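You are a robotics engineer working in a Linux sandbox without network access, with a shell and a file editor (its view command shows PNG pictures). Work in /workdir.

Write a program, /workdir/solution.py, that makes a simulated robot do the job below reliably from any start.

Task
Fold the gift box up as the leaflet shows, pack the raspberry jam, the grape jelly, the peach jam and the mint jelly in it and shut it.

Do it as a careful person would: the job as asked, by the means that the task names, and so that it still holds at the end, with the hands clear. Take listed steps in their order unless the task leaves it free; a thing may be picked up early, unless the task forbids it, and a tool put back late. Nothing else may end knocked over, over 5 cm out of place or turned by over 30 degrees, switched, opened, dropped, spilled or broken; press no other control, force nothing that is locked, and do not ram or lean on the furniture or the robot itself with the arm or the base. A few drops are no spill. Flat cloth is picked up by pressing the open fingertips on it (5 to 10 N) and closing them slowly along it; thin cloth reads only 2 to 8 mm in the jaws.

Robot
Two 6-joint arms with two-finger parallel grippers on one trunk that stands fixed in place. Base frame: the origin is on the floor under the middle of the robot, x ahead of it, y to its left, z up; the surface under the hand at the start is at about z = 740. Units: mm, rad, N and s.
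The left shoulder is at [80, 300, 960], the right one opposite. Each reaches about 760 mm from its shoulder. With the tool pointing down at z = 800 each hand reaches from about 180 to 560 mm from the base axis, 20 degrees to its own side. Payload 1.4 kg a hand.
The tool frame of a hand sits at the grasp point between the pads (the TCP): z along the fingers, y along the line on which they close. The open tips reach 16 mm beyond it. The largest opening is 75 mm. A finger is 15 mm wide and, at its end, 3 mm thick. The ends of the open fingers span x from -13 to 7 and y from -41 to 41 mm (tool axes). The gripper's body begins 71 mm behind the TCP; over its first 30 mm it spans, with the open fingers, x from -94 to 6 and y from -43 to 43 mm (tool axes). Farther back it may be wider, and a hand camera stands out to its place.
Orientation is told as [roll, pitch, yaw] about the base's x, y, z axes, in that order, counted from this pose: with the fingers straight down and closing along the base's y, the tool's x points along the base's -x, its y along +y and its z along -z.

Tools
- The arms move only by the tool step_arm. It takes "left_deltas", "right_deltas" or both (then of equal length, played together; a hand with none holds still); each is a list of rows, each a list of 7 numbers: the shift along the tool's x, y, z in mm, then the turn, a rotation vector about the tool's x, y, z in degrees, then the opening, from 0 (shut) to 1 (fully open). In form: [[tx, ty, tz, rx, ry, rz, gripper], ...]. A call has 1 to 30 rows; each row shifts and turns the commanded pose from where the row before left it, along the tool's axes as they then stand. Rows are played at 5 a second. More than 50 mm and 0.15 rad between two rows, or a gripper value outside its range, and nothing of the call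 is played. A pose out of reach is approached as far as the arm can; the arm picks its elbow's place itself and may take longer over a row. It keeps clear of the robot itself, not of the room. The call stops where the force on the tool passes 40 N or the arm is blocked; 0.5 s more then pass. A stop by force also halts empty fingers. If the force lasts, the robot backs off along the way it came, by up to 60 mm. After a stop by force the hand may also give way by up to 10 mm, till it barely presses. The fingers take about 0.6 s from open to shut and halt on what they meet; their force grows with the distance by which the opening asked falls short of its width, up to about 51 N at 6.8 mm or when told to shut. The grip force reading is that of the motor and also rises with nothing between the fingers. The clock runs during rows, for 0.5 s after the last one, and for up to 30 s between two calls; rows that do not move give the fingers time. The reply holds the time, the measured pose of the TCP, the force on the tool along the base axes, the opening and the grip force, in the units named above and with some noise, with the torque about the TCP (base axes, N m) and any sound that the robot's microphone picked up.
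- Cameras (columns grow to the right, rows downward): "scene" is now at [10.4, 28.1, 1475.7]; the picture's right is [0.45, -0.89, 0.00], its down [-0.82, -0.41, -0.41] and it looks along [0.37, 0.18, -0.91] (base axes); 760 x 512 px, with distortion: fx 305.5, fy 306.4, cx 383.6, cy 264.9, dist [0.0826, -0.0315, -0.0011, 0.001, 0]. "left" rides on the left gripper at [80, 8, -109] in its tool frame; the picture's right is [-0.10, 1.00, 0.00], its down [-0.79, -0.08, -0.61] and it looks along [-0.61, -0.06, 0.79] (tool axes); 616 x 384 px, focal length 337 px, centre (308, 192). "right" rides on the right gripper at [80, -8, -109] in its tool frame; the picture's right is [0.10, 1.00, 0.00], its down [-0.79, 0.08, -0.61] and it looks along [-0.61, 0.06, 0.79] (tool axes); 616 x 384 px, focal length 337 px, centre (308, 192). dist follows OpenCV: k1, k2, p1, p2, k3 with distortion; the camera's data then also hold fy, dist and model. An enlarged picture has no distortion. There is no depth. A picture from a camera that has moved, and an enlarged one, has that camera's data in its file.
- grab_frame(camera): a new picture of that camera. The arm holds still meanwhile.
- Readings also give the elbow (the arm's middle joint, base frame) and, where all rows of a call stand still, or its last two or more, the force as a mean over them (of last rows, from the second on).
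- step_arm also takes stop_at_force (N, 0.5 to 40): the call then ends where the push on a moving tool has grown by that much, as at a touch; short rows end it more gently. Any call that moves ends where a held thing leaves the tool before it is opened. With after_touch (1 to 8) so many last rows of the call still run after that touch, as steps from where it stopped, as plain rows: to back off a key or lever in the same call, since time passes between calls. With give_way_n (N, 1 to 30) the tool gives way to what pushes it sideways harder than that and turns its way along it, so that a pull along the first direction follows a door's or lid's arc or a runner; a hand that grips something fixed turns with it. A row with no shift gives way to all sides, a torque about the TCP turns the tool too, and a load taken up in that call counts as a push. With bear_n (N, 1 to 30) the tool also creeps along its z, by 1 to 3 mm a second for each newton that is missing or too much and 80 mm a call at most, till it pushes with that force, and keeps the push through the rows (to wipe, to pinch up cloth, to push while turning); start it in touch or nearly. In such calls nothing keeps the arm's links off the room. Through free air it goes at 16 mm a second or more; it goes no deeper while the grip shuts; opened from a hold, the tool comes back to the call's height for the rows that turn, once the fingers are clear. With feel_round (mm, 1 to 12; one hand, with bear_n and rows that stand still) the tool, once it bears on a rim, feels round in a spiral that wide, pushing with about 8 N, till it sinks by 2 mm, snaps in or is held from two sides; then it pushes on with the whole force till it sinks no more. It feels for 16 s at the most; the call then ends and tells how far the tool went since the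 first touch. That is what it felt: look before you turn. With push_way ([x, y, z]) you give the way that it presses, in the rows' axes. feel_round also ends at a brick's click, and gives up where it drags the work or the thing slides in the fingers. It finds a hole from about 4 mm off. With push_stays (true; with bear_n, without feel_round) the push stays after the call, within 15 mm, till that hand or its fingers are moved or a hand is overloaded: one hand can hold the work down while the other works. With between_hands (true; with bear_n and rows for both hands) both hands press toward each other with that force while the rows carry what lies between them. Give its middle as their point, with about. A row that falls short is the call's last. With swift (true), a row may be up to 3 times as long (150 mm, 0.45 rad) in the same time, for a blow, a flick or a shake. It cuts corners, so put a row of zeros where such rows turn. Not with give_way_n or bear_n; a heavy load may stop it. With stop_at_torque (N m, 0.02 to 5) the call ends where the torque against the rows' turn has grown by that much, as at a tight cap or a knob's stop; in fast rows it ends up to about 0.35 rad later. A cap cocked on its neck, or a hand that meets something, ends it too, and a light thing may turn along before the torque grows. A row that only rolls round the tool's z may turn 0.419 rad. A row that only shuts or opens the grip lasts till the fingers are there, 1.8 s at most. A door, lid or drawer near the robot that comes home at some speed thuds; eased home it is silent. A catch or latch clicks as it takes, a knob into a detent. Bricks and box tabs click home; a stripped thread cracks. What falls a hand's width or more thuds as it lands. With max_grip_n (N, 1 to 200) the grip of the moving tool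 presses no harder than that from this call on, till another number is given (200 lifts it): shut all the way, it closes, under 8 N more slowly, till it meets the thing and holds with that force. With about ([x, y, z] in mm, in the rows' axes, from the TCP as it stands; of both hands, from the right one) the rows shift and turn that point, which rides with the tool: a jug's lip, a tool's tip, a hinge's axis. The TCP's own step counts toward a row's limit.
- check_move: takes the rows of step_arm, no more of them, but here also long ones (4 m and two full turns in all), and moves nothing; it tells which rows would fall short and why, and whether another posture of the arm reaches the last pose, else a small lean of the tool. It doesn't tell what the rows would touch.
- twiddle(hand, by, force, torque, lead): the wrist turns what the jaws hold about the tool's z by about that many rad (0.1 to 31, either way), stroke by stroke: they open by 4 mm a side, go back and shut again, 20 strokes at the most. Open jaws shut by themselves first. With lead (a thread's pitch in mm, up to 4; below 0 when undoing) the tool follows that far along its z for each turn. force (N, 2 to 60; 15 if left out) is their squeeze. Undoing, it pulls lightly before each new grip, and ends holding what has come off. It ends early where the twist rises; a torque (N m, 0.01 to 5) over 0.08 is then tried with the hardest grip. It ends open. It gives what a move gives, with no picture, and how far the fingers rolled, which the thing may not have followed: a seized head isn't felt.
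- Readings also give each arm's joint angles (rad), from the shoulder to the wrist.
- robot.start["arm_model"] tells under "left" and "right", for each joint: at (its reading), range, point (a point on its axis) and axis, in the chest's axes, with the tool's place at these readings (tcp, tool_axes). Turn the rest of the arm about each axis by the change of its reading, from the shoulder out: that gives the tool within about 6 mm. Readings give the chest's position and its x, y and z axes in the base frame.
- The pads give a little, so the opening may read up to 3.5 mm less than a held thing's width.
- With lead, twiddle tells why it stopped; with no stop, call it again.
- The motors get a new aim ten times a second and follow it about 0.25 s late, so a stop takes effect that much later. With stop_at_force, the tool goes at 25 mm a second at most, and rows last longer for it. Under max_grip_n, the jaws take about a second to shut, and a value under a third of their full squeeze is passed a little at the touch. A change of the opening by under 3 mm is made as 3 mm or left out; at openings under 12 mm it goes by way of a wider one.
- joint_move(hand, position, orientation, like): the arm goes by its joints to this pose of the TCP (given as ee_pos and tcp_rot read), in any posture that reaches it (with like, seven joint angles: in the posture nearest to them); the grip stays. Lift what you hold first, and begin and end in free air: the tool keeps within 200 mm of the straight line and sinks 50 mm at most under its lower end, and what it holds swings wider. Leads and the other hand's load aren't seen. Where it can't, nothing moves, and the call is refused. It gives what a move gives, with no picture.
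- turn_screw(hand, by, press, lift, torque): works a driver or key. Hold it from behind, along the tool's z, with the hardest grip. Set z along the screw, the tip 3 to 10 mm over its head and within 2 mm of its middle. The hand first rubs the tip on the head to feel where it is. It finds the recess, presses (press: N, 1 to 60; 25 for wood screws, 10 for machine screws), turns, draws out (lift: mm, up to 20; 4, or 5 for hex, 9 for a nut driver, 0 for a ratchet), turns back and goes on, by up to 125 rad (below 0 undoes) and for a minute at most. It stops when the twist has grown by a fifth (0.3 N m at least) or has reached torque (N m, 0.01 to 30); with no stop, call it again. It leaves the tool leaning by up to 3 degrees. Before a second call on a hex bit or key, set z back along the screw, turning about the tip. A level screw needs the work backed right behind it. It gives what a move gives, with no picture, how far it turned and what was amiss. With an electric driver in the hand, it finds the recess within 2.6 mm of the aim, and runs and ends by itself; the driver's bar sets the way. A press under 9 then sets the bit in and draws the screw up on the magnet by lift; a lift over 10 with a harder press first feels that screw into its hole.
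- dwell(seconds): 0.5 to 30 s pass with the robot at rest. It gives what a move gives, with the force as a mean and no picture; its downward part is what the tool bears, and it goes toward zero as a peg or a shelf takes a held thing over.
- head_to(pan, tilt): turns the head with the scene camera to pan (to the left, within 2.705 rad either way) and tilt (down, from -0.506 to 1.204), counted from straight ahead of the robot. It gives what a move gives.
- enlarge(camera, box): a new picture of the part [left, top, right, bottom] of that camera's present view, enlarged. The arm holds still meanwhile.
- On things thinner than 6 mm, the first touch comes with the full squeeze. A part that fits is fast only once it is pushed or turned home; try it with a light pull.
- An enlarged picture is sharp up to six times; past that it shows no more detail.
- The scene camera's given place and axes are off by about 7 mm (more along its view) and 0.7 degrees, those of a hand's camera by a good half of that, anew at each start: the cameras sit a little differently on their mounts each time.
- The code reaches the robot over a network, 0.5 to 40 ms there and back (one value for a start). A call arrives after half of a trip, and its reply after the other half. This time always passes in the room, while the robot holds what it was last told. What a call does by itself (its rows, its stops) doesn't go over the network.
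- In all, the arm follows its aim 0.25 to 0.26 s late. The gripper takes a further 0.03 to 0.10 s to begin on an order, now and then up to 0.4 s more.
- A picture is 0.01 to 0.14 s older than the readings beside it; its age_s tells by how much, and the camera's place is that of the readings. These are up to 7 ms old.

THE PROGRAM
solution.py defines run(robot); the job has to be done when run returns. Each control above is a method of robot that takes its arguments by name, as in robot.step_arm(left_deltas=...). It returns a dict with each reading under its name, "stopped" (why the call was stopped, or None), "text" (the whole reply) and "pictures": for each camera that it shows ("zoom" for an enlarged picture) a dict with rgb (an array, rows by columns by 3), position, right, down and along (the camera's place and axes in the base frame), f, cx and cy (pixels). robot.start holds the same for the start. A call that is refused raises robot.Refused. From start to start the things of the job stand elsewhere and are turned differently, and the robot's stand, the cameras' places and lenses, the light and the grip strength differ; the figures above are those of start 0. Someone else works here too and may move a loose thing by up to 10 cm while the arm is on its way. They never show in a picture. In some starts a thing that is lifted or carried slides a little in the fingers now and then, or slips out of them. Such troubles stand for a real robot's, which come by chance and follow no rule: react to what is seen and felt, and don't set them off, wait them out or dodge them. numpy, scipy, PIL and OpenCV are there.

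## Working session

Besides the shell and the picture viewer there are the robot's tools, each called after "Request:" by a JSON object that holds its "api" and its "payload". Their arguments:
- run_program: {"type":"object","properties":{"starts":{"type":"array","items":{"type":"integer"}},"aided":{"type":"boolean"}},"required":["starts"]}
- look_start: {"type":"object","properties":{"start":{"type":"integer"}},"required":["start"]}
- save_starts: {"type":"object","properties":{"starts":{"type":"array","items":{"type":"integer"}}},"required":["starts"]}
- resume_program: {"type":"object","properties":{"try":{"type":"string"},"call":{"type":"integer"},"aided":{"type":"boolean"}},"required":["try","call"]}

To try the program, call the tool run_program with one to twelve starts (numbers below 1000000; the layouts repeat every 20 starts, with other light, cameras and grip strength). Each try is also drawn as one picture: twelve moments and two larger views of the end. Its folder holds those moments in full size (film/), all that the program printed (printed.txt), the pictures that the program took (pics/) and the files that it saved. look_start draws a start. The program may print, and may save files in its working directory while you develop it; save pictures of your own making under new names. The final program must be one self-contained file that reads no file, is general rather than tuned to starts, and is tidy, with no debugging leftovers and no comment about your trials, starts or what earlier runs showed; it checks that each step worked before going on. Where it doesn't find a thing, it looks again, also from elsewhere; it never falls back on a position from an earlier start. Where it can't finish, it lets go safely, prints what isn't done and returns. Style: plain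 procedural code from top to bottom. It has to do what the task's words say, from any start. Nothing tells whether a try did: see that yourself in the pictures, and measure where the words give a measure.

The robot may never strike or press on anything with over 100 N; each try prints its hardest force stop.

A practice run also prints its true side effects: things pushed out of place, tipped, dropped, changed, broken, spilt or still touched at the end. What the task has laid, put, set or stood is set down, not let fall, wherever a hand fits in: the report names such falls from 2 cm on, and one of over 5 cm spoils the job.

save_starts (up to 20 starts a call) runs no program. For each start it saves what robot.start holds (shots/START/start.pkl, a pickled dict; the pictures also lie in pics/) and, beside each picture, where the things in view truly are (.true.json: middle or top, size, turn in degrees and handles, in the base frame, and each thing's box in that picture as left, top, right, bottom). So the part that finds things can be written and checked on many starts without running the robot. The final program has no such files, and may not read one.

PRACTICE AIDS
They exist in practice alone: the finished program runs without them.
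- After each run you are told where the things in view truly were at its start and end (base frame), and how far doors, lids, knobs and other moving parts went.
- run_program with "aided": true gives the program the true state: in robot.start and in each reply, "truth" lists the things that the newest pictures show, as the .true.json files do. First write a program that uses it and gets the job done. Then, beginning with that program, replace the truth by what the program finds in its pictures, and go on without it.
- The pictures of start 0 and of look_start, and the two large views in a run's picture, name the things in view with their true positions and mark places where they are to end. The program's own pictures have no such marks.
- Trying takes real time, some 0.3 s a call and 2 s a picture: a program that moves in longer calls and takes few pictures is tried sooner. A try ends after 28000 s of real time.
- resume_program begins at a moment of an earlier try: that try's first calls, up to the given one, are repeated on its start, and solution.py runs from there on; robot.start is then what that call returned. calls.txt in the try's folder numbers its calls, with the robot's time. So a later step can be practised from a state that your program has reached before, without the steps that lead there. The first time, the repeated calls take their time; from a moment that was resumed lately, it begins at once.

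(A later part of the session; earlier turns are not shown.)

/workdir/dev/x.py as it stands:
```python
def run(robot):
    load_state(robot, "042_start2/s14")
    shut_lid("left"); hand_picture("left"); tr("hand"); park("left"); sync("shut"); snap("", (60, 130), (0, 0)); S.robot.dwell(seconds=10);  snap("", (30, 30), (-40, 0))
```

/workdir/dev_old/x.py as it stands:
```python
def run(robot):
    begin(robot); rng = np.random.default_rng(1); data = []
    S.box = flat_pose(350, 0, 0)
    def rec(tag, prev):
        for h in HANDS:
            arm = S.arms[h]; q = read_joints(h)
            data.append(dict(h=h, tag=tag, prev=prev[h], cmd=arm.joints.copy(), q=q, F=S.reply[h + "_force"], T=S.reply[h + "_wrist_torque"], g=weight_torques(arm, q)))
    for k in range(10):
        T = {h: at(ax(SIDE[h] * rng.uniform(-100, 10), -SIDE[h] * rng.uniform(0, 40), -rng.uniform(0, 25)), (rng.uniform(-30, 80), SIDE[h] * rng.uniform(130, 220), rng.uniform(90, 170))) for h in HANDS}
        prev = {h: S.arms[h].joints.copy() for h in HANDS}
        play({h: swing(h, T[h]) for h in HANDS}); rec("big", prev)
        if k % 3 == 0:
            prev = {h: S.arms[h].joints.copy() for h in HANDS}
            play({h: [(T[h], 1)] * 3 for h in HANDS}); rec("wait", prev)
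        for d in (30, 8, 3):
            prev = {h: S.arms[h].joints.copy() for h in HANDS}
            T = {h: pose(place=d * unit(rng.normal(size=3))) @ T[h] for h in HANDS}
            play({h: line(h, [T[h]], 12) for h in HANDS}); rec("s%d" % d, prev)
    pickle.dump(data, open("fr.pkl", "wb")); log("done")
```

```bash
cd /workdir; cat dev/b_vision.py dev/c_0box.py
```

```text
# ---------------------------------------------------------------- cameras

# The left half of the flat blank's outline, from the thumb notch round to the tuck flap.
HALF_OUTLINE = [
    (-95.8, 0), (-96.6, 4), (-98.8, 7.4), (-102.2, 9.7), (-106.2, 10.5), (-106.2, 121.3), (-104.5, 121.3),
    (-104, 132.5), (-88.8, 157.5), (-48.8, 157.5), (-45, 154), (-43.3, 154), (-43.3, 189.5), (-39.5, 189.5),
    (-36.3, 258.3), (-9, 258.3), (-8, 261.3), (8, 261.3), (9, 258.3), (36.3, 258.3), (39.5, 189.5), (43.3, 189.5),
    (43.3, 154), (45, 154), (48.8, 157.5), (88.8, 157.5), (104, 132.5), (104.5, 121.3), (109, 121.3), (112.5, 131),
    (120, 143.5), (131, 156), (142.5, 168.5), (160.5, 168.5), (180, 113.3), (186.5, 113.3), (186.5, 108), (224, 108),
    (234, 105.5), (241, 99), (244.5, 90), (245, 84)]
OUTLINE = np.array(HALF_OUTLINE + [(x, -y) for x, y in HALF_OUTLINE[:0:-1]], float)
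CARD = 3.0
TIP_CORNERS = np.array([[6.2, 39.0, TIP_Z], [6.2, -39.0, TIP_Z]])


def along_outline(corners, step):
    """Points spread along a clockwise outline, and the outward direction at each."""
    points, normals = [], []
    for a, b in zip(corners, np.roll(corners, -1, 0)):
        count = max(1, int(np.linalg.norm(b - a) / step))
        direction = unit(b - a)
        points += [a + (k + 0.5) / count * (b - a) for k in range(count)]
        normals += [[-direction[1], direction[0]]] * count
    return np.array(points), np.array(normals)


def told_pose(picture):
    return pose(nearest_rotation(np.array([picture["right"], picture["down"], picture["along"]]).T), picture["position"])


def project(picture, camera, points):
    """Pixel coordinates (a pixel's middle is at a half) of points, for a camera at that pose."""
    local = carry(inverse(camera), points)
    depth = np.maximum(local[..., 2], 1.0)
    x, y = local[..., 0] / depth, local[..., 1] / depth
    if picture.get("dist") is not None:
        k1, k2, p1, p2, k3 = picture["dist"]
        r = np.minimum(x * x + y * y, 2.6)
        gain = 1 + r * (k1 + r * (k2 + r * k3))
        x, y = x * gain + 2 * p1 * x * y + p2 * (r + 2 * x * x), y * gain + p1 * (r + 2 * y * y) + 2 * p2 * x * y
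    return np.stack([picture["cx"] + picture["f"] * x, picture["cy"] + picture.get("fy", picture["f"]) * y], -1)


def on_level(picture, camera, pixels, height):
    """Where the rays through pixels of an undistorted picture meet a level plane."""
    pixels = np.asarray(pixels, float)
    rays = np.concatenate([(pixels - [picture["cx"], picture["cy"]]) / picture["f"], np.ones_like(pixels[..., :1])], -1)
    rays = rays @ camera[:3, :3].T
    return camera[:3, 3] + rays * (height - camera[2, 3]) / np.minimum(rays[..., 2:], -1e-3)


def sample(image, pixels, outside=0.0):
    return map_coordinates(image, [pixels[..., 1] - 0.5, pixels[..., 0] - 0.5], order=1, cval=outside)


def redness(picture):
    """Positive on card, negative on the green table, near zero on the robot and the walls."""
    rgb = picture["rgb"].astype(np.float32)
    return cv2.GaussianBlur((rgb[..., 0] - rgb[..., 1]) / (rgb.mean(2) + 10), (0, 0), 0.8)


def hand_eye(arm, fit=None):
    fit = arm.fit if fit is None else fit
    return arm.eye @ pose(turn(np.radians(fit[EYE_TURN])), fit[EYE_SHIFT])


def hand_picture(hand):
    """A new picture of a hand's camera, with the camera's true pose under "at"."""
    S.reply = {**S.reply, **S.robot.grab_frame(camera=hand)}
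    picture, arm = dict(S.reply["pictures"][hand]), S.arms[hand]
    if arm.eye is None:
        arm.eye = inverse(read_pose(hand)) @ told_pose(picture)
    picture["at"] = tool_now(hand) @ hand_eye(arm)
    return picture


def scene_picture(points=None):
    """A new picture of the head's camera, enlarged round the points if there are any."""
    if points is None:
        reply = S.robot.grab_frame(camera="scene")
        S.wide = picture = dict(reply["pictures"]["scene"])
    else:
        pixels = project(S.wide, S.wide["at"], points)
        size = np.array(S.wide["rgb"].shape[1::-1], float)
        half = min(max(np.ptp(pixels, axis=0) / size), 1) * size / 2
        middle = np.clip((pixels.min(0) + pixels.max(0)) / 2, half, size - half)
        reply = S.robot.enlarge(camera="scene", box=[int(v) for v in np.r_[middle - half, middle + half]])
        picture = dict(reply["pictures"]["zoom"])
    S.reply = {**S.reply, **reply}
    picture["at"] = told_pose(picture) @ S.scene_error
    return picture


def from_above(picture, image, xs, ys, height):
    """The image redrawn on a level grid: rows along xs, columns along ys."""
    grid = np.stack(np.meshgrid(xs, ys, [height], indexing="ij"), -1)[:, :, 0]
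    pixels = (project(picture, picture["at"], grid) - 0.5).astype(np.float32)
    return cv2.remap(image, pixels[..., 0], pixels[..., 1], cv2.INTER_LINEAR)


def spot_blank(picture):
    """Rough pose of the flat blank anywhere on the table, and how well it matches (0 to 1)."""
    cell = 4.0
    xs, ys = np.arange(-150, 950, cell), np.arange(-750, 750, cell)
    view = np.clip(from_above(picture, redness(picture), xs, ys, TABLE + CARD) / 0.15, -1, 1)
    best = (-1, None)
    for yaw in np.arange(-46, 47, 2.0):
        corners = OUTLINE @ rot_z(yaw)[:2, :2].T / cell + 75
        inside = cv2.fillPoly(np.zeros((151, 151), np.uint8), [np.int32(corners[:, ::-1] * 16)], 1, shift=4)
        kernel = np.ones((9, 9), np.uint8)
        model = 2.0 * inside - cv2.dilate(inside, kernel) - 0.8 * cv2.erode(inside, kernel)
        score = cv2.matchTemplate(view, model.astype(np.float32), cv2.TM_CCORR) / np.abs(model).sum()
        row, column = np.unravel_index(score.argmax(), score.shape)
        if score.max() > best[0]:
            best = (score.max(), flat_pose(xs[row + 75], ys[column + 75], yaw))
    return best[1], best[0]


def nudged(camera, change):
    """The camera turned about itself (300 units a radian) and shifted."""
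    return pose(turn(change[:3] / 300) @ camera[:3, :3], camera[:3, 3] + change[3:])


def fit_camera(picture, camera):
    """Pose of the camera in the flat blank's frame, from a guess. Also how sure it is, and the edge points seen."""
    points, normals = along_outline(OUTLINE, 2.0)
    red = redness(picture)
    rgb = picture["rgb"].astype(np.float32)
    near = np.ones((7, 7), np.uint8)
    border = (cv2.dilate(np.uint8((red > 0.08) & (rgb[..., 1] > 1.1 * rgb[..., 2])), near)
              & cv2.dilate(np.uint8(red < -0.08), near)
              & (np.uint8(red > 0) - cv2.erode(np.uint8(red > 0), np.ones((3, 3), np.uint8))))
    pixels = np.argwhere(border)[::4, ::-1] + 0.5
    if len(pixels) < 30:
        return camera, np.zeros((6, 6)), 0
    tree, change = cKDTree(points), np.zeros(6)

    def on_blank(change):
        return on_level(picture, nudged(camera, change), pixels, 2.0)[:, :2]

    for reach in (20, 20, 14, 10, 10, 7, 5, 4, 3, 2, 2, 1, 1):
        distance, index = tree.query(on_blank(change))
        close = distance < 3 * reach + 2
        change = least_squares(
            lambda c: np.r_[((on_blank(c) - points[index]) * normals[index]).sum(1)[close], 0.05 * c],
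            change, loss="cauchy", f_scale=reach / 1.5, max_nfev=6).x
    for reach in (6, 5):
        camera = nudged(camera, change)
        facing = ((camera[:2, 3] - points) * normals).sum(1) > 0
        edge = np.c_[points, np.where(facing, 0, CARD)]
        spots = project(picture, camera, edge)
        run = project(picture, camera, edge + np.c_[normals[:, 1], -normals[:, 0], np.zeros(len(edge))]) - spots
        across = unit(np.c_[run[:, 1], -run[:, 0]] + 1e-9)
        steps = np.arange(-reach, reach + 0.01, 0.25)
        probes = spots[:, None] + steps[:, None] * across[:, None]
        colour, profile = sample(red, probes), sample(rgb[..., 1] - rgb[..., 0], probes)
        seen = (colour[:, :4].mean(1) > 0.08) & (colour[:, -4:].mean(1) < -0.08)
        low, high = profile[:, :4].mean(1, keepdims=True), profile[:, -4:].mean(1, keepdims=True)
        found = spots + across * (reach + 0.125 - 0.25 * np.clip((profile - low) / (high - low + 1e-6), 0, 1).sum(1))[:, None]
        result = least_squares(
            lambda c: np.r_[((project(picture, nudged(camera, c), edge) - found) * across).sum(1)[seen], 0.02 * c],
            np.zeros(6), loss="cauchy", f_scale=0.5)
        change = result.x
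    return nudged(camera, change), result.jac.T @ result.jac / 4, int((np.abs(result.fun[:-6]) < 1).sum())


def find_fingertips(picture, eye):
    """Pixels of the open fingers' outer corners, or None where they don't stand out."""
    found = []
    for u, v in project(picture, eye, TIP_CORNERS):
        left, top = int(u - 35), int(v - 35)
        patch = picture["rgb"][top:top + 80, left:left + 70, 1].astype(np.float32)
        patch = cv2.GaussianBlur(cv2.resize(patch, None, fx=4, fy=4, interpolation=cv2.INTER_CUBIC), (0, 0), 1.5)
        _, labels = cv2.connectedComponents(np.uint8(patch < (np.percentile(patch[-60:], 15) + np.median(patch[:40])) / 2))
        rows, columns = np.nonzero(labels == np.bincount(labels[-1], minlength=2)[1:].argmax() + 1)
        if len(rows) < 1500 or rows.min() < 8:
            return None
        found.append([left + (columns[rows < rows.min() + 8].mean() + 0.5) / 4, top + rows.min() / 4])
    return np.array(found)


# ---------------------------------------------------------------- calibration

def refit_arm(arm):
    """Fit the arm's errors to the views that its camera has had of the blank and of its own fingertips."""
    def misses(fit):
        parts = [(fit - USUAL) / SPREAD]
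        eye = hand_eye(arm, fit)
        for joints, torques, seen, weight in arm.views:
            camera = true_pose(arm, joints, fit, torques) @ eye
            parts.append(weight @ np.r_[300 * rotvec(camera[:3, :3] @ seen[:3, :3].T), camera[:3, 3] - seen[:3, 3]])
        if arm.tips is not None:
            parts.append((project(arm.lens, eye, TIP_CORNERS) - arm.tips).ravel() / 0.5)
        return np.concatenate(parts)

    result = least_squares(misses, arm.fit, x_scale=SPREAD, loss="soft_l1", f_scale=2.0, max_nfev=12)
    arm.fit = result.x
    return np.linalg.norm(result.fun[24:24 + 6 * len(arm.views)].reshape(-1, 6), axis=1)


def view_blank(hand):
    """Add a view of the flat blank to the hand's calibration. Tells whether it was of use."""
    arm = S.arms[hand]
    picture = hand_picture(hand)
    camera, sureness, count = fit_camera(picture, inverse(S.box) @ picture["at"])
    tips = find_fingertips(picture, hand_eye(arm, USUAL))
    if tips is not None:
        arm.tip_views = getattr(arm, "tip_views", []) + [tips]
        arm.lens, arm.tips = picture, np.median(arm.tip_views, axis=0)
    if count < 120:
        return False
    to_room = np.kron(np.eye(2), S.box[:3, :3])
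    doubt = to_room @ np.linalg.inv(sureness) @ to_room.T + np.diag([0.5, 0.5, 0.5, 0.6, 0.6, 0.6]) ** 2
    joints = read_joints(hand)
    arm.views.append((joints, weight_torques(arm, joints), S.box @ camera, np.linalg.cholesky(np.linalg.inv(doubt)).T))
    misses = refit_arm(arm)
    arm.aim = true_pose(arm, arm.joints)
    log(hand, "view", count, "misses", misses, "tips", None if tips is None else tips.ravel())
    return True


def viewing_pose(hand, yaw, lean_x, lean_y, spot, height):
    """A pose at that height from which the hand's camera sees the spot of the box just above its fingertips."""
    side = SIDE[hand]
    axes = rot_x(side * lean_x) @ rot_y(lean_y) @ rot_z(side * yaw) @ DOWN
    ray, eye = axes @ unit([-0.45, 0, 0.89]), axes @ [80, 0, -109]
    target = carry(S.box, [spot[0], side * spot[1], 0])
    return pose(axes, target - ray * (height + eye[2]) / -ray[2] - eye)


VIEWS = [(0, 0, 0, (40, 90), 210), (-60, 0, 0, (40, 90), 160), (-100, -10, 0, (20, 130), 130),
         (-45, 15, -25, (20, 110), 130), (0, -40, 0, (0, 130), 130), (40, 0, 15, (40, 120), 130),
         (0, 0, -10, (60, 140), 110), (-80, -25, 15, (-30, 90), 130), (-20, 0, 0, (-20, -60), 150)]


def park_pose(hand):
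    return pose(rot_z(-20 * SIDE[hand]) @ DOWN, [230, 450 * SIDE[hand], 960])


def park(*hands):
    fly({hand: park_pose(hand) for hand in hands}, FULL_GAP)


def survey_blank():
    """Find the flat blank with the head's camera and trim that camera's pose by it."""
    S.scene_error = np.eye(4)
    S.robot.head_to(pan=0.0, tilt=1.12)
    S.box, match = spot_blank(scene_picture())
    picture = scene_picture(carry(S.box, [[x, y, 0] for x in (-125, 265) for y in (-280, 280)]))
    camera, _, count = fit_camera(picture, inverse(S.box) @ picture["at"])
    seen = picture["at"] @ inverse(camera)
    S.box = flat_pose(seen[0, 3], seen[1, 3], yaw_of(seen))
    S.scene_error = inverse(picture["at"]) @ S.box @ camera
    S.wide["at"] = S.wide["at"] @ S.scene_error
    log("blank", S.box[:3, 3], yaw_of(S.box), match, count)


def calibrate(hand):
    arm = S.arms[hand]
    for view in VIEWS:
        target = viewing_pose(hand, *view)
        joints, miss = joints_for(arm, target, arm.zero * [0, 1, 1, 1, 1, 0])
        if miss < 1 and target[0, 3] > 190:
            fly({hand: target}, FULL_GAP)
            view_blank(hand)
        else:
            log("skip", view, target[:3, 3], miss)
    park(hand)



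# ---------------------------------------------------------------- the box

def mirrored(half):
    return half + [(x, -y) for x, y in half[::-1]]


def spread_over(outline, step=12):
    """Points on the flat blank along an outline and inside it."""
    corners = np.array(outline, np.float32)
    xs, ys = (np.arange(low + step / 2, high, step) for low, high in zip(corners.min(0), corners.max(0)))
    inside = [(x, y) for x in xs for y in ys if cv2.pointPolygonTest(corners, (float(x), float(y)), False) > 0]
    points = np.vstack([along_outline(corners, step)[0], corners, *inside])
    return np.c_[points, np.full(len(points), CARD / 2)]


def make_panels():
    """Each panel's parent, a point and the axis of its crease, and its outline on the flat blank."""
    notch = [(-95.8, 0.1), (-96.6, 4), (-98.8, 7.4), (-102.2, 9.7), (-106.2, 10.5)]
    corner = [(185.8, 108), (224, 108), (234, 105.5), (241, 99), (244.5, 90), (245, 84)]
    panels = {
        "floor": (None, (0, 0), (1, 0), mirrored([(-41.5, 123.3), (41.5, 123.3)])),
        "front": ("floor", (-41.5, 0), (0, 1), mirrored(notch + [(-106.2, 120), (-41.5, 120)])),
        "back": ("floor", (41.5, 0), (0, -1), mirrored([(41.5, 120), (106.2, 120)])),
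        "lid": ("back", (106.2, 0), (0, -1), mirrored([(106.2, 112), (185.8, 112)])),
        "tuck": ("lid", (185.8, 0), (0, -1), mirrored(corner))}
    ear = [(45, 120), (45, 154), (48.8, 157.5), (88.8, 157.5), (104, 132.5), (104.5, 120)]
    wing = [(109, 112), (109, 121.3), (112.5, 131), (120, 143.5), (131, 156), (142.5, 168.5), (160.5, 168.5), (180, 113.3),
            (180, 112)]
    inner = [(39.5, 195.1), (36.3, 258.3), (9, 258.3), (8, 261.3)]
    for hand, side in SIDE.items():
        for name, parent, crease, outline in (
                ("front ear", "front", 120, [(-x, y) for x, y in ear]),
                ("back ear", "back", 120, ear),
                ("wing", "lid", 112, wing),
                ("outer", "floor", 123.3, [(-43.3, 123.3), (-43.3, 188.3), (43.3, 188.3), (43.3, 123.3)]),
                ("top", hand + " outer", 188.3, [(-39.5, 188.3), (-39.5, 195.1), (39.5, 195.1), (39.5, 188.3)]),
                ("inner", hand + " top", 195.1, inner + [(-x, y) for x, y in inner[::-1]])):
            panels[hand + " " + name] = (parent, (0, side * crease), (side, 0), [(x, side * y) for x, y in outline])
    return {name: SimpleNamespace(parent=parent, point=np.r_[point, CARD / 2], axis=np.r_[axis, 0.0],
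                                  outline=np.array(outline, float), grid=spread_over(outline))
            for name, (parent, point, axis, outline) in panels.items()}


PANELS = make_panels()


def panel_frames(angles):
    """For each panel, the pose that takes its points from the flat blank to the box folded by these angles."""
    frames = {None: np.eye(4)}
    for name, panel in PANELS.items():
        axes = turn(panel.axis * np.radians(angles.get(name, 0)))
        frames[name] = frames[panel.parent] @ pose(axes, panel.point - axes @ panel.point)
    return frames


def tool_axes(yaw=0, lean_y=0, lean_x=0):
    """Fingers down, turned by yaw, then leant so that the tips point toward the box's +y and +x by these angles."""
    return rot_x(lean_y) @ rot_y(-lean_x) @ rot_z(yaw) @ DOWN


def at(axes, place, point=TIP):
    """The pose with these axes that puts a point of the tool at a place, all in the box's frame."""
    return S.box @ pose(axes, np.asarray(place, float) - axes @ np.asarray(point, float))
```

```bash
cd /workdir; cat dev/c_1way.py dev/c_2jars.py dev/d_dev.py; cat x.py
```

```text
# ---------------------------------------------------------------- ways through free air

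# The hand as balls (x, y, z, radius in the tool's frame); a finger's y counts from its pad.
HAND_BALLS = np.array([[-20, 20, -72, 30], [-20, -20, -72, 30], [-68, 20, -72, 30], [-68, -20, -72, 30],
                       [-44, 0, -115, 34], [-44, 0, -160, 40], [80, 0, -120, 28], [30, 0, -126, 14]], float)
FINGER_BALLS = np.array([[0, 1, 10, 8], [-6, 3, -6, 13], [-14, 5, -24, 20], [-22, 9, -46, 26], [-62, 10, -52, 24]], float)
MARGIN = 22.0
DETOURS = [None, (0, 0), (50, 0), (0, 90), (110, 0), (50, 90), (180, 0), (110, 90), (0, 180), (110, 180)]


def arm_balls(hand, frame, gap, joints):
    """Middles and radii of balls that cover the hand, the wrist and the forearm."""
    tool, points, axes = chain(S.arms[hand], joints)
    finger = FINGER_BALLS + [0, gap / 2, 0, 0]
    balls = np.vstack([HAND_BALLS, finger, finger * [1, -1, 1, 1]])
    limb = [points[4] - 40 * axes[4], points[4], *np.linspace(points[3], points[2], 6)]
    return (np.vstack([carry(frame, balls[:, :3]), carry(frame @ inverse(tool), limb)]),
            np.r_[balls[:, 3], 38, 40, [44] * 6])


def obstacles():
    """Points on the box and on the jars that stand outside it."""
    points = [[0, 0, 0]]
    if S.box is not None:
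        frames = panel_frames(S.angles)
        points += [carry(S.box @ frames[name], panel.grid) for name, panel in PANELS.items()]
    ring = np.array([[21 * np.cos(a), 21 * np.sin(a), z] for a in np.arange(0, 6.2, 0.52) for z in (20, 42)])
    points += [ring + [x, y, TABLE] for x, y in S.jars.values()]
    return np.vstack(points)


def ease(hand, joints):
    """How far (rad) the arm is from its limits, and its elbow from folding onto the trunk."""
    limits = S.arms[hand].limits
    return min(np.min(joints - limits[:, 0]), np.min(limits[:, 1] - joints), 2.5 - joints[2])


def reach(hand, frame):
    """The joints for a pose, and their ease, which is negative where the arm can't get there."""
    joints, miss = joints_for(S.arms[hand], frame, S.arms[hand].zero * [0, 1, 1, 1, 1, 0])
    return joints, ease(hand, joints) - miss / 10


def detour(hand, target, way):
    """Poses to the target, a row apart: straight, or by way of points that lie higher and farther out."""
    arm = S.arms[hand]
    start, end = arm.aim[:3, 3], target[:3, 3]
    final = reach(hand, target)[0]
    shares = np.linspace(0, 1, 13)[:, None]
    axes = [true_pose(arm, joints)[:3, :3] for joints in arm.joints + shares * (final - arm.joints)]
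    axes[0], axes[-1] = arm.aim[:3, :3], target[:3, :3]
    places = start + shares * (end - start)
    if way is not None:
        places = places + [0, SIDE[hand] * way[1], 0]
        places[:, 2] = max(start[2], end[2]) + way[0]
    fine = [arm.aim] + [pose(*pair) for pair in zip(axes, places)] + [target]
    lengths = np.cumsum([0] + [max(np.divide(apart(a, b), (42, 7.5))) + 1e-9 for a, b in zip(fine, fine[1:])])
    marks = np.interp(np.linspace(0, lengths[-1], int(lengths[-1]) + 2)[1:-1], lengths, np.arange(len(fine)))
    return [between(fine[int(mark)], fine[int(mark) + 1], mark % 1) for mark in marks] + [target]


def swing(hand, target, gap, things):
    """Rows along the shortest of a few ways that keeps clear of the things, or else along the clearest."""
    arm, best = S.arms[hand], (np.inf, None)
    for way in DETOURS:
        frames, joints, cost = detour(hand, target, way), arm.joints, 0.0
        for frame in frames[:-1]:
            joints, miss = joints_for(arm, frame, joints)
            middles, radii = arm_balls(hand, frame, max(gap, arm.gap), joints)
            if arm.load:
                middles, radii = np.vstack([middles, carry(frame, TIP)]), np.r_[radii, 36]
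            room = np.minimum(things.query(middles)[0], middles[:, 2] - TABLE) - radii
            cost += max(MARGIN - room.min(), 0) ** 2 + 20 * max(miss - 1, 0) + 2000 * max(-ease(hand, joints), 0)
        best = min(best, (cost + 8 * len(frames), frames), key=lambda pair: pair[0])
        if cost < 30:
            break
    if best[0] - 8 * len(best[1]) > 400: log("tight way", hand, best[0], len(best[1]))
    return [(frame, gap, np.zeros(6)) for frame in best[1]]


def fly(targets, gap=None):
    """Take hands through free air to their targets {hand: pose}."""
    paths = {}
    for hand, target in targets.items():
        points = [obstacles()]
        if other(hand) not in targets:
            middles, radii = arm_balls(other(hand), tool_now(other(hand)), FULL_GAP, read_joints(other(hand)))
            points += [middles + radii[:, None] * way for way in np.vstack([np.eye(3), -np.eye(3)])]
        paths[hand] = swing(hand, target, S.arms[hand].gap if gap is None else gap, cKDTree(np.vstack(points)))
    if play(paths): log("FLY STOP", S.reply["stopped"])
    for hand in targets:
        if apart(S.arms[hand].sent, read_pose(hand))[0] > 4:
            take_stock(hand)
            go(hand, targets[hand])


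# ---------------------------------------------------------------- jars

JAR_HEIGHT = 42.0
JAR_WIDTH = 43.0
PACK_LEAN = 40


def jar_grip(place, yaw, lean, height=29):
    """The pose that holds a jar standing at a place of the table."""
    axes = tool_axes(0, 0, lean)
    return flat_pose(place[0], place[1], yaw) @ pose(axes, [lean / 10, 0, height] - axes @ TIP)


def best_grip(hand, name, lean):
    place = S.jars.pop(name)
    things = cKDTree(obstacles())
    S.jars[name] = place

    def merit(grip):
        joints, margin = reach(hand, grip)
        middles, radii = arm_balls(hand, grip, FULL_GAP, joints)
        room = (things.query(middles)[0] - radii).min()
        return min(margin, reach(hand, raised(grip, 60))[1], room / 60, 0.4) - 0.001 * abs(yaw_of(grip @ pose(DOWN)))

    return max((jar_grip(place, yaw, lean) for yaw in range(-90, 91, 15)), key=merit)


def pick_jar(hand, name, lean):
    for _ in range(3):
        grip, place = best_grip(hand, name, lean), S.jars[name]
        fly({hand: raised(grip, 60)}, FULL_GAP)
        hand_picture(hand); true_jars()
        if np.linalg.norm(np.subtract(S.jars[name], place)) < 6:
            break
        log("moved", place, S.jars[name])
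    go(hand, raised(grip, 30), to(raised(grip, -2), pace=15))
    go(hand, to(gap=0), max_grip_n=25); st(hand, "jar")
    go(hand, raised(grip, 70), pace=35)
    del S.jars[name]
    S.arms[hand].load = name


def pack_jar(hand, lower, y):
    axes = tool_axes(0, 0, PACK_LEAN)
    fly({hand: at(axes, (-30, lower, 112))})
    go(hand, at(axes, (-6, lower, 108)), at(axes, (4, lower, 76)), to(at(axes, (8, lower, 36)), pace=12))
    go(hand, to(at(axes, (8, y, 35)), pace=8), to(at(axes, (8, y, 30)), pace=5)); st(hand, "set")
    go(hand, to(gap=47), to(), max_grip_n=200)
    S.arms[hand].load = None
    go(hand, to(at(axes, (4, y, 60)), pace=12), at(axes, (-20, y, 100)))


import pickle, time, os
np.set_printoptions(precision=1, suppress=True, linewidth=200)
def log(*a):
    s = "%6.1f " % S.reply["t"] + " ".join(("%.1f" % x if isinstance(x, float) else str(x)) for x in a)
    with open("log.txt", "a") as f: f.write(s + "\n")
class Counted:
    def __init__(s, robot, n=0): s._r = robot; s.n = n; s.start = robot.start; s.Refused = robot.Refused
    def __getattr__(s, k):
        f = getattr(s._r, k)
        def g(*a, **kw):
            s.n += 1; return f(*a, **kw)
        return g
def save_state(name):
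    d = {k: v for k, v in vars(S).items() if k not in ("robot",)}; d["calls"] = S.robot.n
    pickle.dump(d, open(name + ".pkl", "wb"))
    log("SAVED", name, "call", S.robot.n)
def load_state(robot, path):
    vars(S).update(pickle.load(open("/workdir/runs/" + path + ".pkl", "rb"))); S.robot = Counted(robot, S.calls)
    if not hasattr(S, "jars"): S.jars = {}
    for a in S.arms.values(): a.load = getattr(a, "load", None)
def reuse(robot, path):
    """take an earlier calibration of the same start"""
    begin(Counted(robot)); old = pickle.load(open("/workdir/runs/" + path + ".pkl", "rb"))
    for k in ("box", "scene_error", "wide"): setattr(S, k, old[k])
    for h in HANDS:
        for k in ("fit", "eye"): setattr(S.arms[h], k, getattr(old["arms"][h], k))
        take_stock(h)
    S.robot.head_to(pan=0.0, tilt=1.12); S.angles = {}
def short(n):
    n = n.replace("gift box ", "").replace("wall top", "top").replace(" wall", "").replace("lid wing", "wing").replace(" flap", "")
    return n
def abbr(n): return "".join(w[0].upper() for w in n.split()) if " " in n else n
def truth_angles(): return {short(x["name"]): x["now"] for x in S.reply.get("truth", []) if "now" in x}
def tr(tag=""):
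    b = [x for x in S.reply.get("truth", []) if x["name"] == "gift box"]
    log(tag, "TRUTH", (b[0]["centre"], b[0]["yaw"], b[0]["tilt"]) if b else "", ang())
SEEN = {}
def ang(*names):
    return " ".join("%s=%.0f" % (abbr(k), v) for k, v in sorted(truth_angles().items()) if k in names or not names and abs(v - SEEN.get(k, 0)) > 1.4 and SEEN.update({k: v}) is None)
def heard():
    s = [l for l in S.heard.replace("t: ", "\nt: ").split("\n") if not l.startswith(("t:", "left_", "right_", "chest", "head", "left joints", "right joints", "stops so"))]
    S.heard = ""
    return " | ".join(x[:150] for x in s if x.strip())
def v3(v): return ','.join('%d' % round(x) for x in v)
def st(h, tag="", point=TIP):
    B = inverse(S.box); now = where(h, point); aim = carry(B @ S.arms[h].aim, point)
    log(tag, h[0], v3(now), "e", v3(aim - now), "F", v3(felt(h)), "g%.0f" % gap_now(h), ang(), (S.reply["stopped"] or "")[:80], heard())
def snap(tag="", r=(170, 260), c=(40, 0)):
    scene_picture(carry(S.box, [[c[0] + x, c[1] + y, 30] for x in (-r[0], r[0]) for y in (-r[1], r[1])])); tr(tag)
def cs(a): return np.cos(np.radians(a)), np.sin(np.radians(a))
def sync(tag=""):
    """box pose and angles from the truth"""
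    snap(tag); t = {x["name"]: x for x in S.reply["truth"]}; S.angles.update(truth_angles())
    if "gift box" not in t: return log("no box in truth")
    b = t["gift box"]
    yaws = [b["yaw"] + 90 if b["yaw"] < 0 else b["yaw"] - 90]
    for n in ("gift box front wall", "gift box back wall"):
        if n in t: yaws.append(np.degrees(np.arctan(-t[n]["axis"][0] / t[n]["axis"][1])))
    S.box = flat_pose(b["centre"][0], b["centre"][1], np.mean(yaws))
def true_jars():
    for x in S.reply["truth"]:
        if x["name"][-3:] in ("jam", "lly") and x["name"][0] in S.jars: S.jars[x["name"][0]] = tuple(x["centre"][:2])
def jars_now():
    log([(x["name"][:5], v3(carry(inverse(S.box), x["centre"]))) for x in S.reply["truth"] if x["name"][-3:] in ("jam", "lly")])cat: x.py: No such file or directory
```

```bash
cd /workdir; cat dev/c_3fold.py dev/c_5lid.py
```

```text
# ---------------------------------------------------------------- folding

def other(hand):
    return HANDS[hand == "left"]


def both(stations, pace=25.0, spin=7.0, **options):
    """Move both hands at once through stations(hand)."""
    return play({hand: line(hand, stations(hand), pace, spin) for hand in HANDS}, **options)


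def raised(frame, height):
    return pose(place=[0, 0, height]) @ frame


def pad_end(finger, gap, x=0.0):
    """The end of the pad of the finger on the tool's +y (1) or -y (-1) side."""
    return np.array([x, finger * gap / 2, TIP_Z])


def round_crease(name, angle, reach, off, y):
    """A point so far from the front or back wall's crease and so far off its outer face, with the wall at that angle."""
    way = np.sign(PANELS[name].point[0])
    return carry(panel_frames({name: angle})[name], [way * (41.5 + reach), y, -off])


def follow(hand, stations, most=14.0, pace=12.0):
    """Push through stations, asking at each for as much more as the hand trails. Tells whether it got to the last."""
    for station in stations:
        station.bias = trail(hand)
        stopped = go(hand, station, pace=pace)
        st(hand, " f", station.point)
        if stopped or np.linalg.norm(felt(hand)) > most:
            return False
    return True


def press_down(hand, frame, force, gap=FULL_GAP, point=TIP):
    """From above, set the fingertips on the card and press it to the table."""
    go(hand, to(raised(frame, 7), gap), to(raised(frame, -2), pace=4))
    go(hand, to(frame, push=[0, 0, -force], point=point))


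def lift_off(hand, height=90):
    here = tool_now(hand, True)
    go(hand, here, to(raised(here, 15), pace=10), raised(here, height))


def drag_blank(goal):
    grips = {hand: at(tool_axes(-25 * SIDE[hand]), (20, 150 * SIDE[hand], CARD)) for hand in HANDS}
    fly({hand: raised(grips[hand], 50) for hand in HANDS}, 30)
    both(lambda hand: [raised(grips[hand], 7), to(raised(grips[hand], -2), pace=4), to(grips[hand], push=[0, 0, -7])])
    for hand in HANDS: st(hand, "drag")
    ends = {hand: goal @ inverse(S.box) @ grips[hand] for hand in HANDS}
    both(lambda hand: [to(ends[hand], push=[0, 0, -7])], pace=12)
    both(lambda hand: [to(ends[hand], bias=trail(hand))])
    S.box = goal
    for hand in HANDS: st(hand, "dragged")
    here = {hand: tool_now(hand, True) for hand in HANDS}
    both(lambda hand: [here[hand], to(raised(here[hand], 15), pace=8), raised(here[hand], 60)])


def astride(hand, tilt, gap, x=-35.5, z=CARD, push=None, share=1.0, asked=None):
    """A station with one fingertip on the floor just behind the front crease and the other toward the wall's edge."""
    side = SIDE[hand]
    frame = at(rot_y(tilt) @ tool_axes(-90 * side, -10 * side), (x, 108 * side, z), pad_end(side, gap, 6))
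    return to(frame, gap if asked is None else asked, push, pad_end(side * share, gap, 6))


def prise_front_wall(force):
    """Both hands pinch the front wall from its edge to the floor and tilt, which lifts the edge."""
    down = [0, 0, -force]
    both(lambda hand: [astride(hand, -2, FULL_GAP, z=40), astride(hand, -2, FULL_GAP, z=8)], max_grip_n=200)
    both(lambda hand: [astride(hand, -2, FULL_GAP, z=0)], pace=4)
    both(lambda hand: [astride(hand, -2, FULL_GAP, push=down, share=0.4)])
    both(lambda hand: [astride(hand, -2, 70, push=down, share=0.4, asked=0)], max_grip_n=12)
    held = {hand: gap_now(hand) for hand in HANDS}
    for hand in HANDS: st(hand, "grip", pad_end(SIDE[hand], held[hand], 6))
    for tilt, squeeze in ((8, 3.2), (16, 3.2), (28, 6.3), (38, 6.3)):
        for hand in HANDS: S.arms[hand].gap = held[hand] - squeeze
        both(lambda hand: [astride(hand, tilt, held[hand] - squeeze + 3, -35.5 - 0.7 * (squeeze - 3), push=[2, 0, -force],
                                   asked=held[hand] - squeeze)], 12, 4, max_grip_n=200)
        for hand in HANDS: st(hand, "tilt %d" % tilt, pad_end(SIDE[hand], gap_now(hand), 6))


def let_front_wall_go(hand):
    return [astride(hand, 38, 65, -38, push=[0, 0, -8], asked=FULL_GAP), astride(hand, 38, FULL_GAP, -36, 8)]


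def hold_lid_flat(hand):
    frame = at(tool_axes(-20 * SIDE[hand], 0, 15), (90, 70 * SIDE[hand], CARD))
    fly({hand: raised(frame, 90)}, FULL_GAP)
    press_down(hand, frame, 22)


def fold_front_wall():
    fly({hand: astride(hand, -2, FULL_GAP, z=50).frame for hand in HANDS}, FULL_GAP)
    prise_front_wall(22)
    both(lambda hand: let_front_wall_go(hand) + [astride(hand, 20, FULL_GAP, z=40)])
    prise_front_wall(18)
    hand = "right"
    go(hand, *let_front_wall_go(hand), astride(hand, 0, FULL_GAP, -38, 8), astride(hand, 0, FULL_GAP, -38, push=[0, 0, -8]))
    for gap in (55, 42, 30):
        go(hand, astride(hand, 0, gap, -38, push=[0, 0, -12]))
    st(hand, "30")
    go("left", *let_front_wall_go("left"), astride("left", 20, FULL_GAP, -30, 100))
    hold_lid_flat("left"); st("left", "hold")
    axes, point = tool_axes(90, 10), pad_end(1, 30)
    def station(angle, reach=52):
        return to(at(axes, round_crease("front", angle, reach, 0, -90), point), point=point)
    go(hand, to(at(axes, (-72, -100, 8), point)), to(at(axes, (-72, -90, 48), point)))
    follow(hand, [station(a) for a in (75, 90, 105, 118, 130, 138, 138)])
    S.robot.dwell(seconds=4)
    go(hand, *[station(a) for a in (125, 105, 85, 65)], to(at(axes, (-75, -90, 95), point)), pace=14)
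    lift_off("left")


def grip_front_wall(hand, y, lean=0):
    """Take the standing front wall by its faces."""
    angle = S.angles["front"]
    axes = rot_y(angle - 90) @ tool_axes(-90 * SIDE[hand], -lean * SIDE[hand])
    grip = at(axes, round_crease("front", angle, 30, -CARD / 2, y), (0, 0, 0))
    fly({hand: grip @ pose(place=[0, 0, -75])}, 30)
    go(hand, to(grip, pace=15), to(gap=0), max_grip_n=200)
    return grip


def tipped(grip, hand, tilt=8):
    """The grip with the box tipped about that hand's end, which lifts the other end."""
    edge = np.array([0, 150 * SIDE[hand], 0])
    return S.box @ pose(place=edge) @ pose(rot_x(-tilt * SIDE[hand])) @ pose(place=-edge) @ inverse(S.box) @ grip


def leave_front_wall(hand, grip):
    go(hand, to(grip, pace=8), to(gap=30), grip @ pose(place=[0, 0, -70]))


def hold_floor(hand, y, x=5, force=18):
    frame = at(tool_axes(0, 0, 28), (x, y, CARD))
    fly({hand: at(tool_axes(0, 0, 28), (x - 10, y, 90))}, FULL_GAP)
    press_down(hand, frame, force)


def fold_back_wall():
    hand, holder = "right", "left"
    axes = tool_axes(0, 52, 15)
    def station(angle, lean, y):
        return to(at(tool_axes(0, lean, 15), round_crease("back", angle, 165, 2, y)))
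    fly({hand: at(axes, (210, -135, 60))}, 0)
    grip = grip_front_wall(holder, 50); st(holder, "grip")
    go(holder, to(tipped(grip, holder), pace=6))
    go(hand, at(axes, (210, -130, 5)), to(at(axes, (210, -82, 4)), pace=10)); st(hand, "under")
    leave_front_wall(holder, grip)
    hold_floor(holder, -10); st(holder, "hold")
    follow(hand, [station(*s) for s in ((12, 68, -82), (22, 80, -80), (35, 82, -74), (50, 82, -72), (62, 80, -72), (70, 77, -72))], pace=15); snap("up")
    go(hand, station(50, 82, -72), station(30, 82, -72))
    lift_off(holder); sync("rest"); save_state("s2")
    frame = at(tool_axes(), (10, 234, CARD))
    fly({holder: raised(frame, 90)}, 40)
    press_down(holder, frame, 22, 40); st(holder, "hold")
    follow(hand, [station(*s) for s in ((45, 82, -72), (60, 80, -70), (74, 75, -70), (90, 62, -60), (105, 52, -50), (120, 50, -45),
                                        (132, 50, -45), (142, 50, -45), (142, 50, -45))], pace=15); snap("over")
    S.robot.dwell(seconds=4)
    go(hand, *[station(*s) for s in ((125, 50, -45), (105, 52, -50), (85, 60, -60), (64, 60, -80), (64, 60, -200))], pace=18)
    lift_off(holder)


EAR_PATHS = {
    "front": [(-25, 40, 10, 6), (0, 40, 10, 6), (30, 40, 10, 6), (60, 40, 10, 5), (90, 42, 10, 2), (115, 45, 10, 3), (135, 45, 10, 5),
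              (150, 45, 10, 5), (150, 45, 10, 5)],
    "back": [(-25, 52, 5, 6), (0, 52, 5, 6), (30, 50, 10, 6), (60, 48, 25, 4), (90, 45, 35, 2), (115, 42, 35, 2), (135, 40, 35, 2),
             (150, 40, 35, 2), (150, 40, 35, 2)]}


def ear_station(hand, wall, angle, lean_y, lean_x, off, reach=22):
    side, name = SIDE[hand], hand + " " + wall + " ear"
    way = np.sign(PANELS[wall].point[0])
    frame = panel_frames({**S.angles, name: angle})[name]
    return to(at(tool_axes(0, -side * lean_y, lean_x), carry(frame, [way * (41.5 + reach), side * 148, -off])), 0)


def backed(frame, distance):
    return frame @ pose(place=[0, 0, -distance])


def fold_ear(hand, wall):
    path = EAR_PATHS[wall]
    first = ear_station(hand, wall, *path[0]).frame
    fly({hand: backed(first, 100)}, 0)
    go(hand, first)
    follow(hand, [ear_station(hand, wall, *step) for step in path[1:]])
    snap("ear over")
    S.robot.dwell(seconds=3)
    go(hand, *[ear_station(hand, wall, *step) for step in path[-3:2:-1]], pace=15)
    go(hand, backed(ear_station(hand, wall, *path[3]).frame, 130))


def slide_box(hand, goal):
    grip = grip_front_wall(hand, 30 * SIDE[hand])
    grip = goal @ inverse(S.box) @ grip
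    go(hand, to(grip, pace=15))
    S.box = goal
    leave_front_wall(hand, grip)


# The inner fingertip's way over a side wall: x, y, z, lean toward the middle, lean toward the lid, gap.
ROLL_PATH = [(0, 236, 30, 52, 10, 0), (0, 220, 67, 60, 10, 0), (0, 192, 96, 62, 15, 0), (0, 155, 115, 58, 20, 0), (0, 122, 119, 50, 30, 66),
             (10, 92, 111, 38, 35, 68), (12, 74, 92, 28, 35, 68), (12, 68, 70, 18, 35, 64), (12, 70, 55, 15, 35, 59),
             (12, 75, 41, 12, 35, 53), (12, 84, 27, 8, 35, 43), (12, 93, 18, 3, 35, 33)]


def roll_station(hand, x, y, z, lean_y, lean_x, gap):
    side = SIDE[hand]
    point = pad_end(-side, gap)
    return to(at(tool_axes(0, -side * lean_y, lean_x), (x, side * y, z), point), gap, point=point)


def roll_side(hand):
    side, holder = SIDE[hand], other(hand)
    axes = tool_axes(0, -side * 52, 10)
    fly({hand: at(axes, (0, side * 285, 60))}, 0)
    grip = grip_front_wall(holder, -side * 40, 15); st(holder, "grip")
    go(holder, to(tipped(grip, holder, 4), pace=6))
    go(hand, at(axes, (0, side * 280, 5)), to(at(axes, (0, side * 240, 4)), pace=10)); snap("under", (60, 90), (0, side * 180)); st(hand, "under")
    go(holder, to(grip, pace=6))
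    grip = S.box @ panel_frames({"front": 90 - S.angles["front"]})["front"] @ inverse(S.box) @ grip
    go(holder, to(grip, pace=6), to(grip, push=[0, 0, -6], point=(0, 0, 0))); st(holder, "hold")
    for k, step in enumerate(ROLL_PATH):
        follow(hand, [roll_station(hand, *step)])
        if k in (7, 11): snap("roll", (60, 70), (0, side * 120))
    S.grip = grip; save_state("s6")
    for gap in (26, 20, 14, 8):
        go(hand, roll_station(hand, 12, 124 - max(gap, 10), 17, 0, 35, gap), max_grip_n=200); st(hand, "pinch", pad_end(-side, gap)); log(S.reply[hand + "_grip_force"])
    go(hand, to(gap=30), backed(S.arms[hand].aim, 90)); st(hand, "off")
    leave_front_wall(holder, grip); S.angles["front"] = 90


def lock_back_wall():
    hand, holder = "right", "left"
    def station(angle, y):
        return to(at(tool_axes(0, 60, 15), round_crease("back", angle, 165, 2, y)))
    grip = grip_front_wall(holder, 30, 20)
    go(holder, to(grip, push=[0, 0, -6], point=(0, 0, 0)))
    fly({hand: station(52, -200).frame}, 0)
    go(hand, station(52, -80)); snap("behind", (50, 50), (40, 0))
    follow(hand, [station(a, -60) for a in (70, 78, 84, 88)])
    go(hand, station(78, -60), station(70, -80), station(70, -200)); st(hand, "back")
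    leave_front_wall(holder, grip)


# ---------------------------------------------------------------- the lid

BUILT = {"front": 90, "back": 90, **{hand + " " + part: 90 for hand in HANDS
                                     for part in ("front ear", "back ear", "outer", "top", "inner")}}


def flap_station(axes, name, angle, spot, lid=0, slack=0):
    """The front fingertip on a spot of one of the lid's flaps, and the other finger behind the lid."""
    frames = panel_frames({"back": 90, "lid": lid, name: angle})
    tip = carry(frames[name], [*spot, 0])
    depth = carry(inverse(frames["lid"]), tip)[2] / abs(frames["lid"][:3, 2] @ axes[:, 1])
    gap = min(depth + slack, FULL_GAP)
    point = pad_end(-np.sign(axes[0, 1]), gap, 3)
    return to(at(axes, tip, point), gap, point=point)


def tuck_station(hand, tuck, slack=0, reach=45, lid=0, tilt=0, lean=30):
    side = SIDE[hand]
    axes = rot_y(-tilt) @ tool_axes(-90 * side, -lean * side)
    return flap_station(axes, "tuck", tuck, (185.8 + reach, 10 * side), lid, slack)


def wing_station(hand, wing, slack=0, reach=42):
    side = SIDE[hand]
    return flap_station(tool_axes(-90 * side, -62 * side), hand + " wing", wing, (149, side * (112 + reach)), 0, slack)


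def tuck_grip(hand, y, lean, tuck=0, lid=0, pitch=None, gap=CARD):
    """The pose that has the back fingertip on the tuck flap, with the fingers along the flap unless a pitch is given."""
    side = SIDE[hand]
    spot = carry(panel_frames({"back": 90, "lid": lid, "tuck": tuck})["tuck"], [185.8 + 39, y * side, 0])
    axes = rot_y(-(lid + tuck if pitch is None else pitch)) @ tool_axes(-90 * side, -lean * side)
    return at(axes, spot, pad_end(side, gap))


def hold_tuck(hand, y=20, lean=28):
    grip = tuck_grip(hand, y, lean)
    fly({hand: backed(grip, 40)}, 50)
    go(hand, to(grip, pace=15), to(gap=0), max_grip_n=200)
    go(hand, to(grip, push=[0, 0, -10])); st(hand, "tuck held")


def leave_tuck(hand):
    grip = tool_now(hand, True)
    go(hand, grip, to(gap=50), backed(grip, 45))


def fold_tuck(hand):
    y, lean = -55, 40
    hold_tuck(hand, y, lean)
    for tuck in (20, 40, 58, 72):
        go(hand, to(tuck_grip(hand, y, lean, tuck, 3), push=[1.5, 0, -8]), pace=12); st(hand, "rot")
    def station(tuck, pitch, gap, push=None):
        return to(tuck_grip(hand, y, lean, tuck, 3, pitch, gap), gap, push, pad_end(SIDE[hand], gap))
    for step in ((76, 74, 13), (86, 70, 18), (96, 66, 24), (106, 64, 30), (116, 64, 36)):
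        go(hand, station(*step, [2.5, 0, -8]), pace=8); st(hand, "on", pad_end(SIDE[hand], step[2]))
    snap("palm", (60, 130), (20, 0))
    S.robot.dwell(seconds=2)
    go(hand, station(95, 64, 36), station(75, 64, 36), station(58, 60, 36), pace=12)
    go(hand, backed(station(58, 60, 36).frame, 45)); snap("rest", (60, 130), (20, 0))


WING_PATH = [(-22, 99), (5, 99), (35, 99), (65, 99), (95, 99), (118, 20), (125, 2), (140, 0), (150, 0), (157, 0)]


def fold_flap(hand, station, path):
    first = station(hand, *path[0]).frame
    fly({hand: backed(first, 45)}, FULL_GAP)
    go(hand, first)
    follow(hand, [station(hand, *step) for step in path[1:]])
    snap("over", (60, 170), (20, 0))
    S.robot.dwell(seconds=3)
    go(hand, station(hand, 135), station(hand, 115, 15), station(hand, 85, 99), pace=15)
    go(hand, backed(station(hand, 85, 99).frame, 50)); snap("rest", (60, 170), (20, 0))


def lid_station(hand, lid, tilt, gap, reach=58):
    """The back fingertip on the lid."""
    side = SIDE[hand]
    point = pad_end(side, gap, 3)
    spot = carry(panel_frames({"back": 90, "lid": lid})["lid"], [106.2 + reach, 10 * side, 0])
    return to(at(rot_y(-tilt) @ tool_axes(-90 * side, -30 * side), spot, point), gap, point=point)


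def shut_lid(hand):
    first = tuck_station(hand, 50, 99, 46, 2)
    fly({hand: backed(first.frame, 40)}, FULL_GAP)
    go(hand, first)
    follow(hand, [tuck_station(hand, *step) for step in ((75, 99, 46, 3), (98, 99, 44, 4), (114, 12, 41, 4), (120, 0, 38, 6))], most=30)
    follow(hand, [tuck_station(hand, 120, 0, 38 - lid / 6, lid, 0.55 * lid) for lid in (12, 16, 22, 30, 38, 45, 51, 57, 60)], most=30)
    snap("in", (60, 130), (0, 0)); save_state("s15")
    follow(hand, [lid_station(hand, *step) for step in ((62, 28, 40), (66, 22, 75), (74, 16, 75), (82, 12, 75), (88, 12, 75), (91, 12, 75), (93, 12, 75))], most=22)
    snap("down", (60, 130), (0, 0)); save_state("s16")
    S.robot.dwell(seconds=2)
    lift_off(hand)
```

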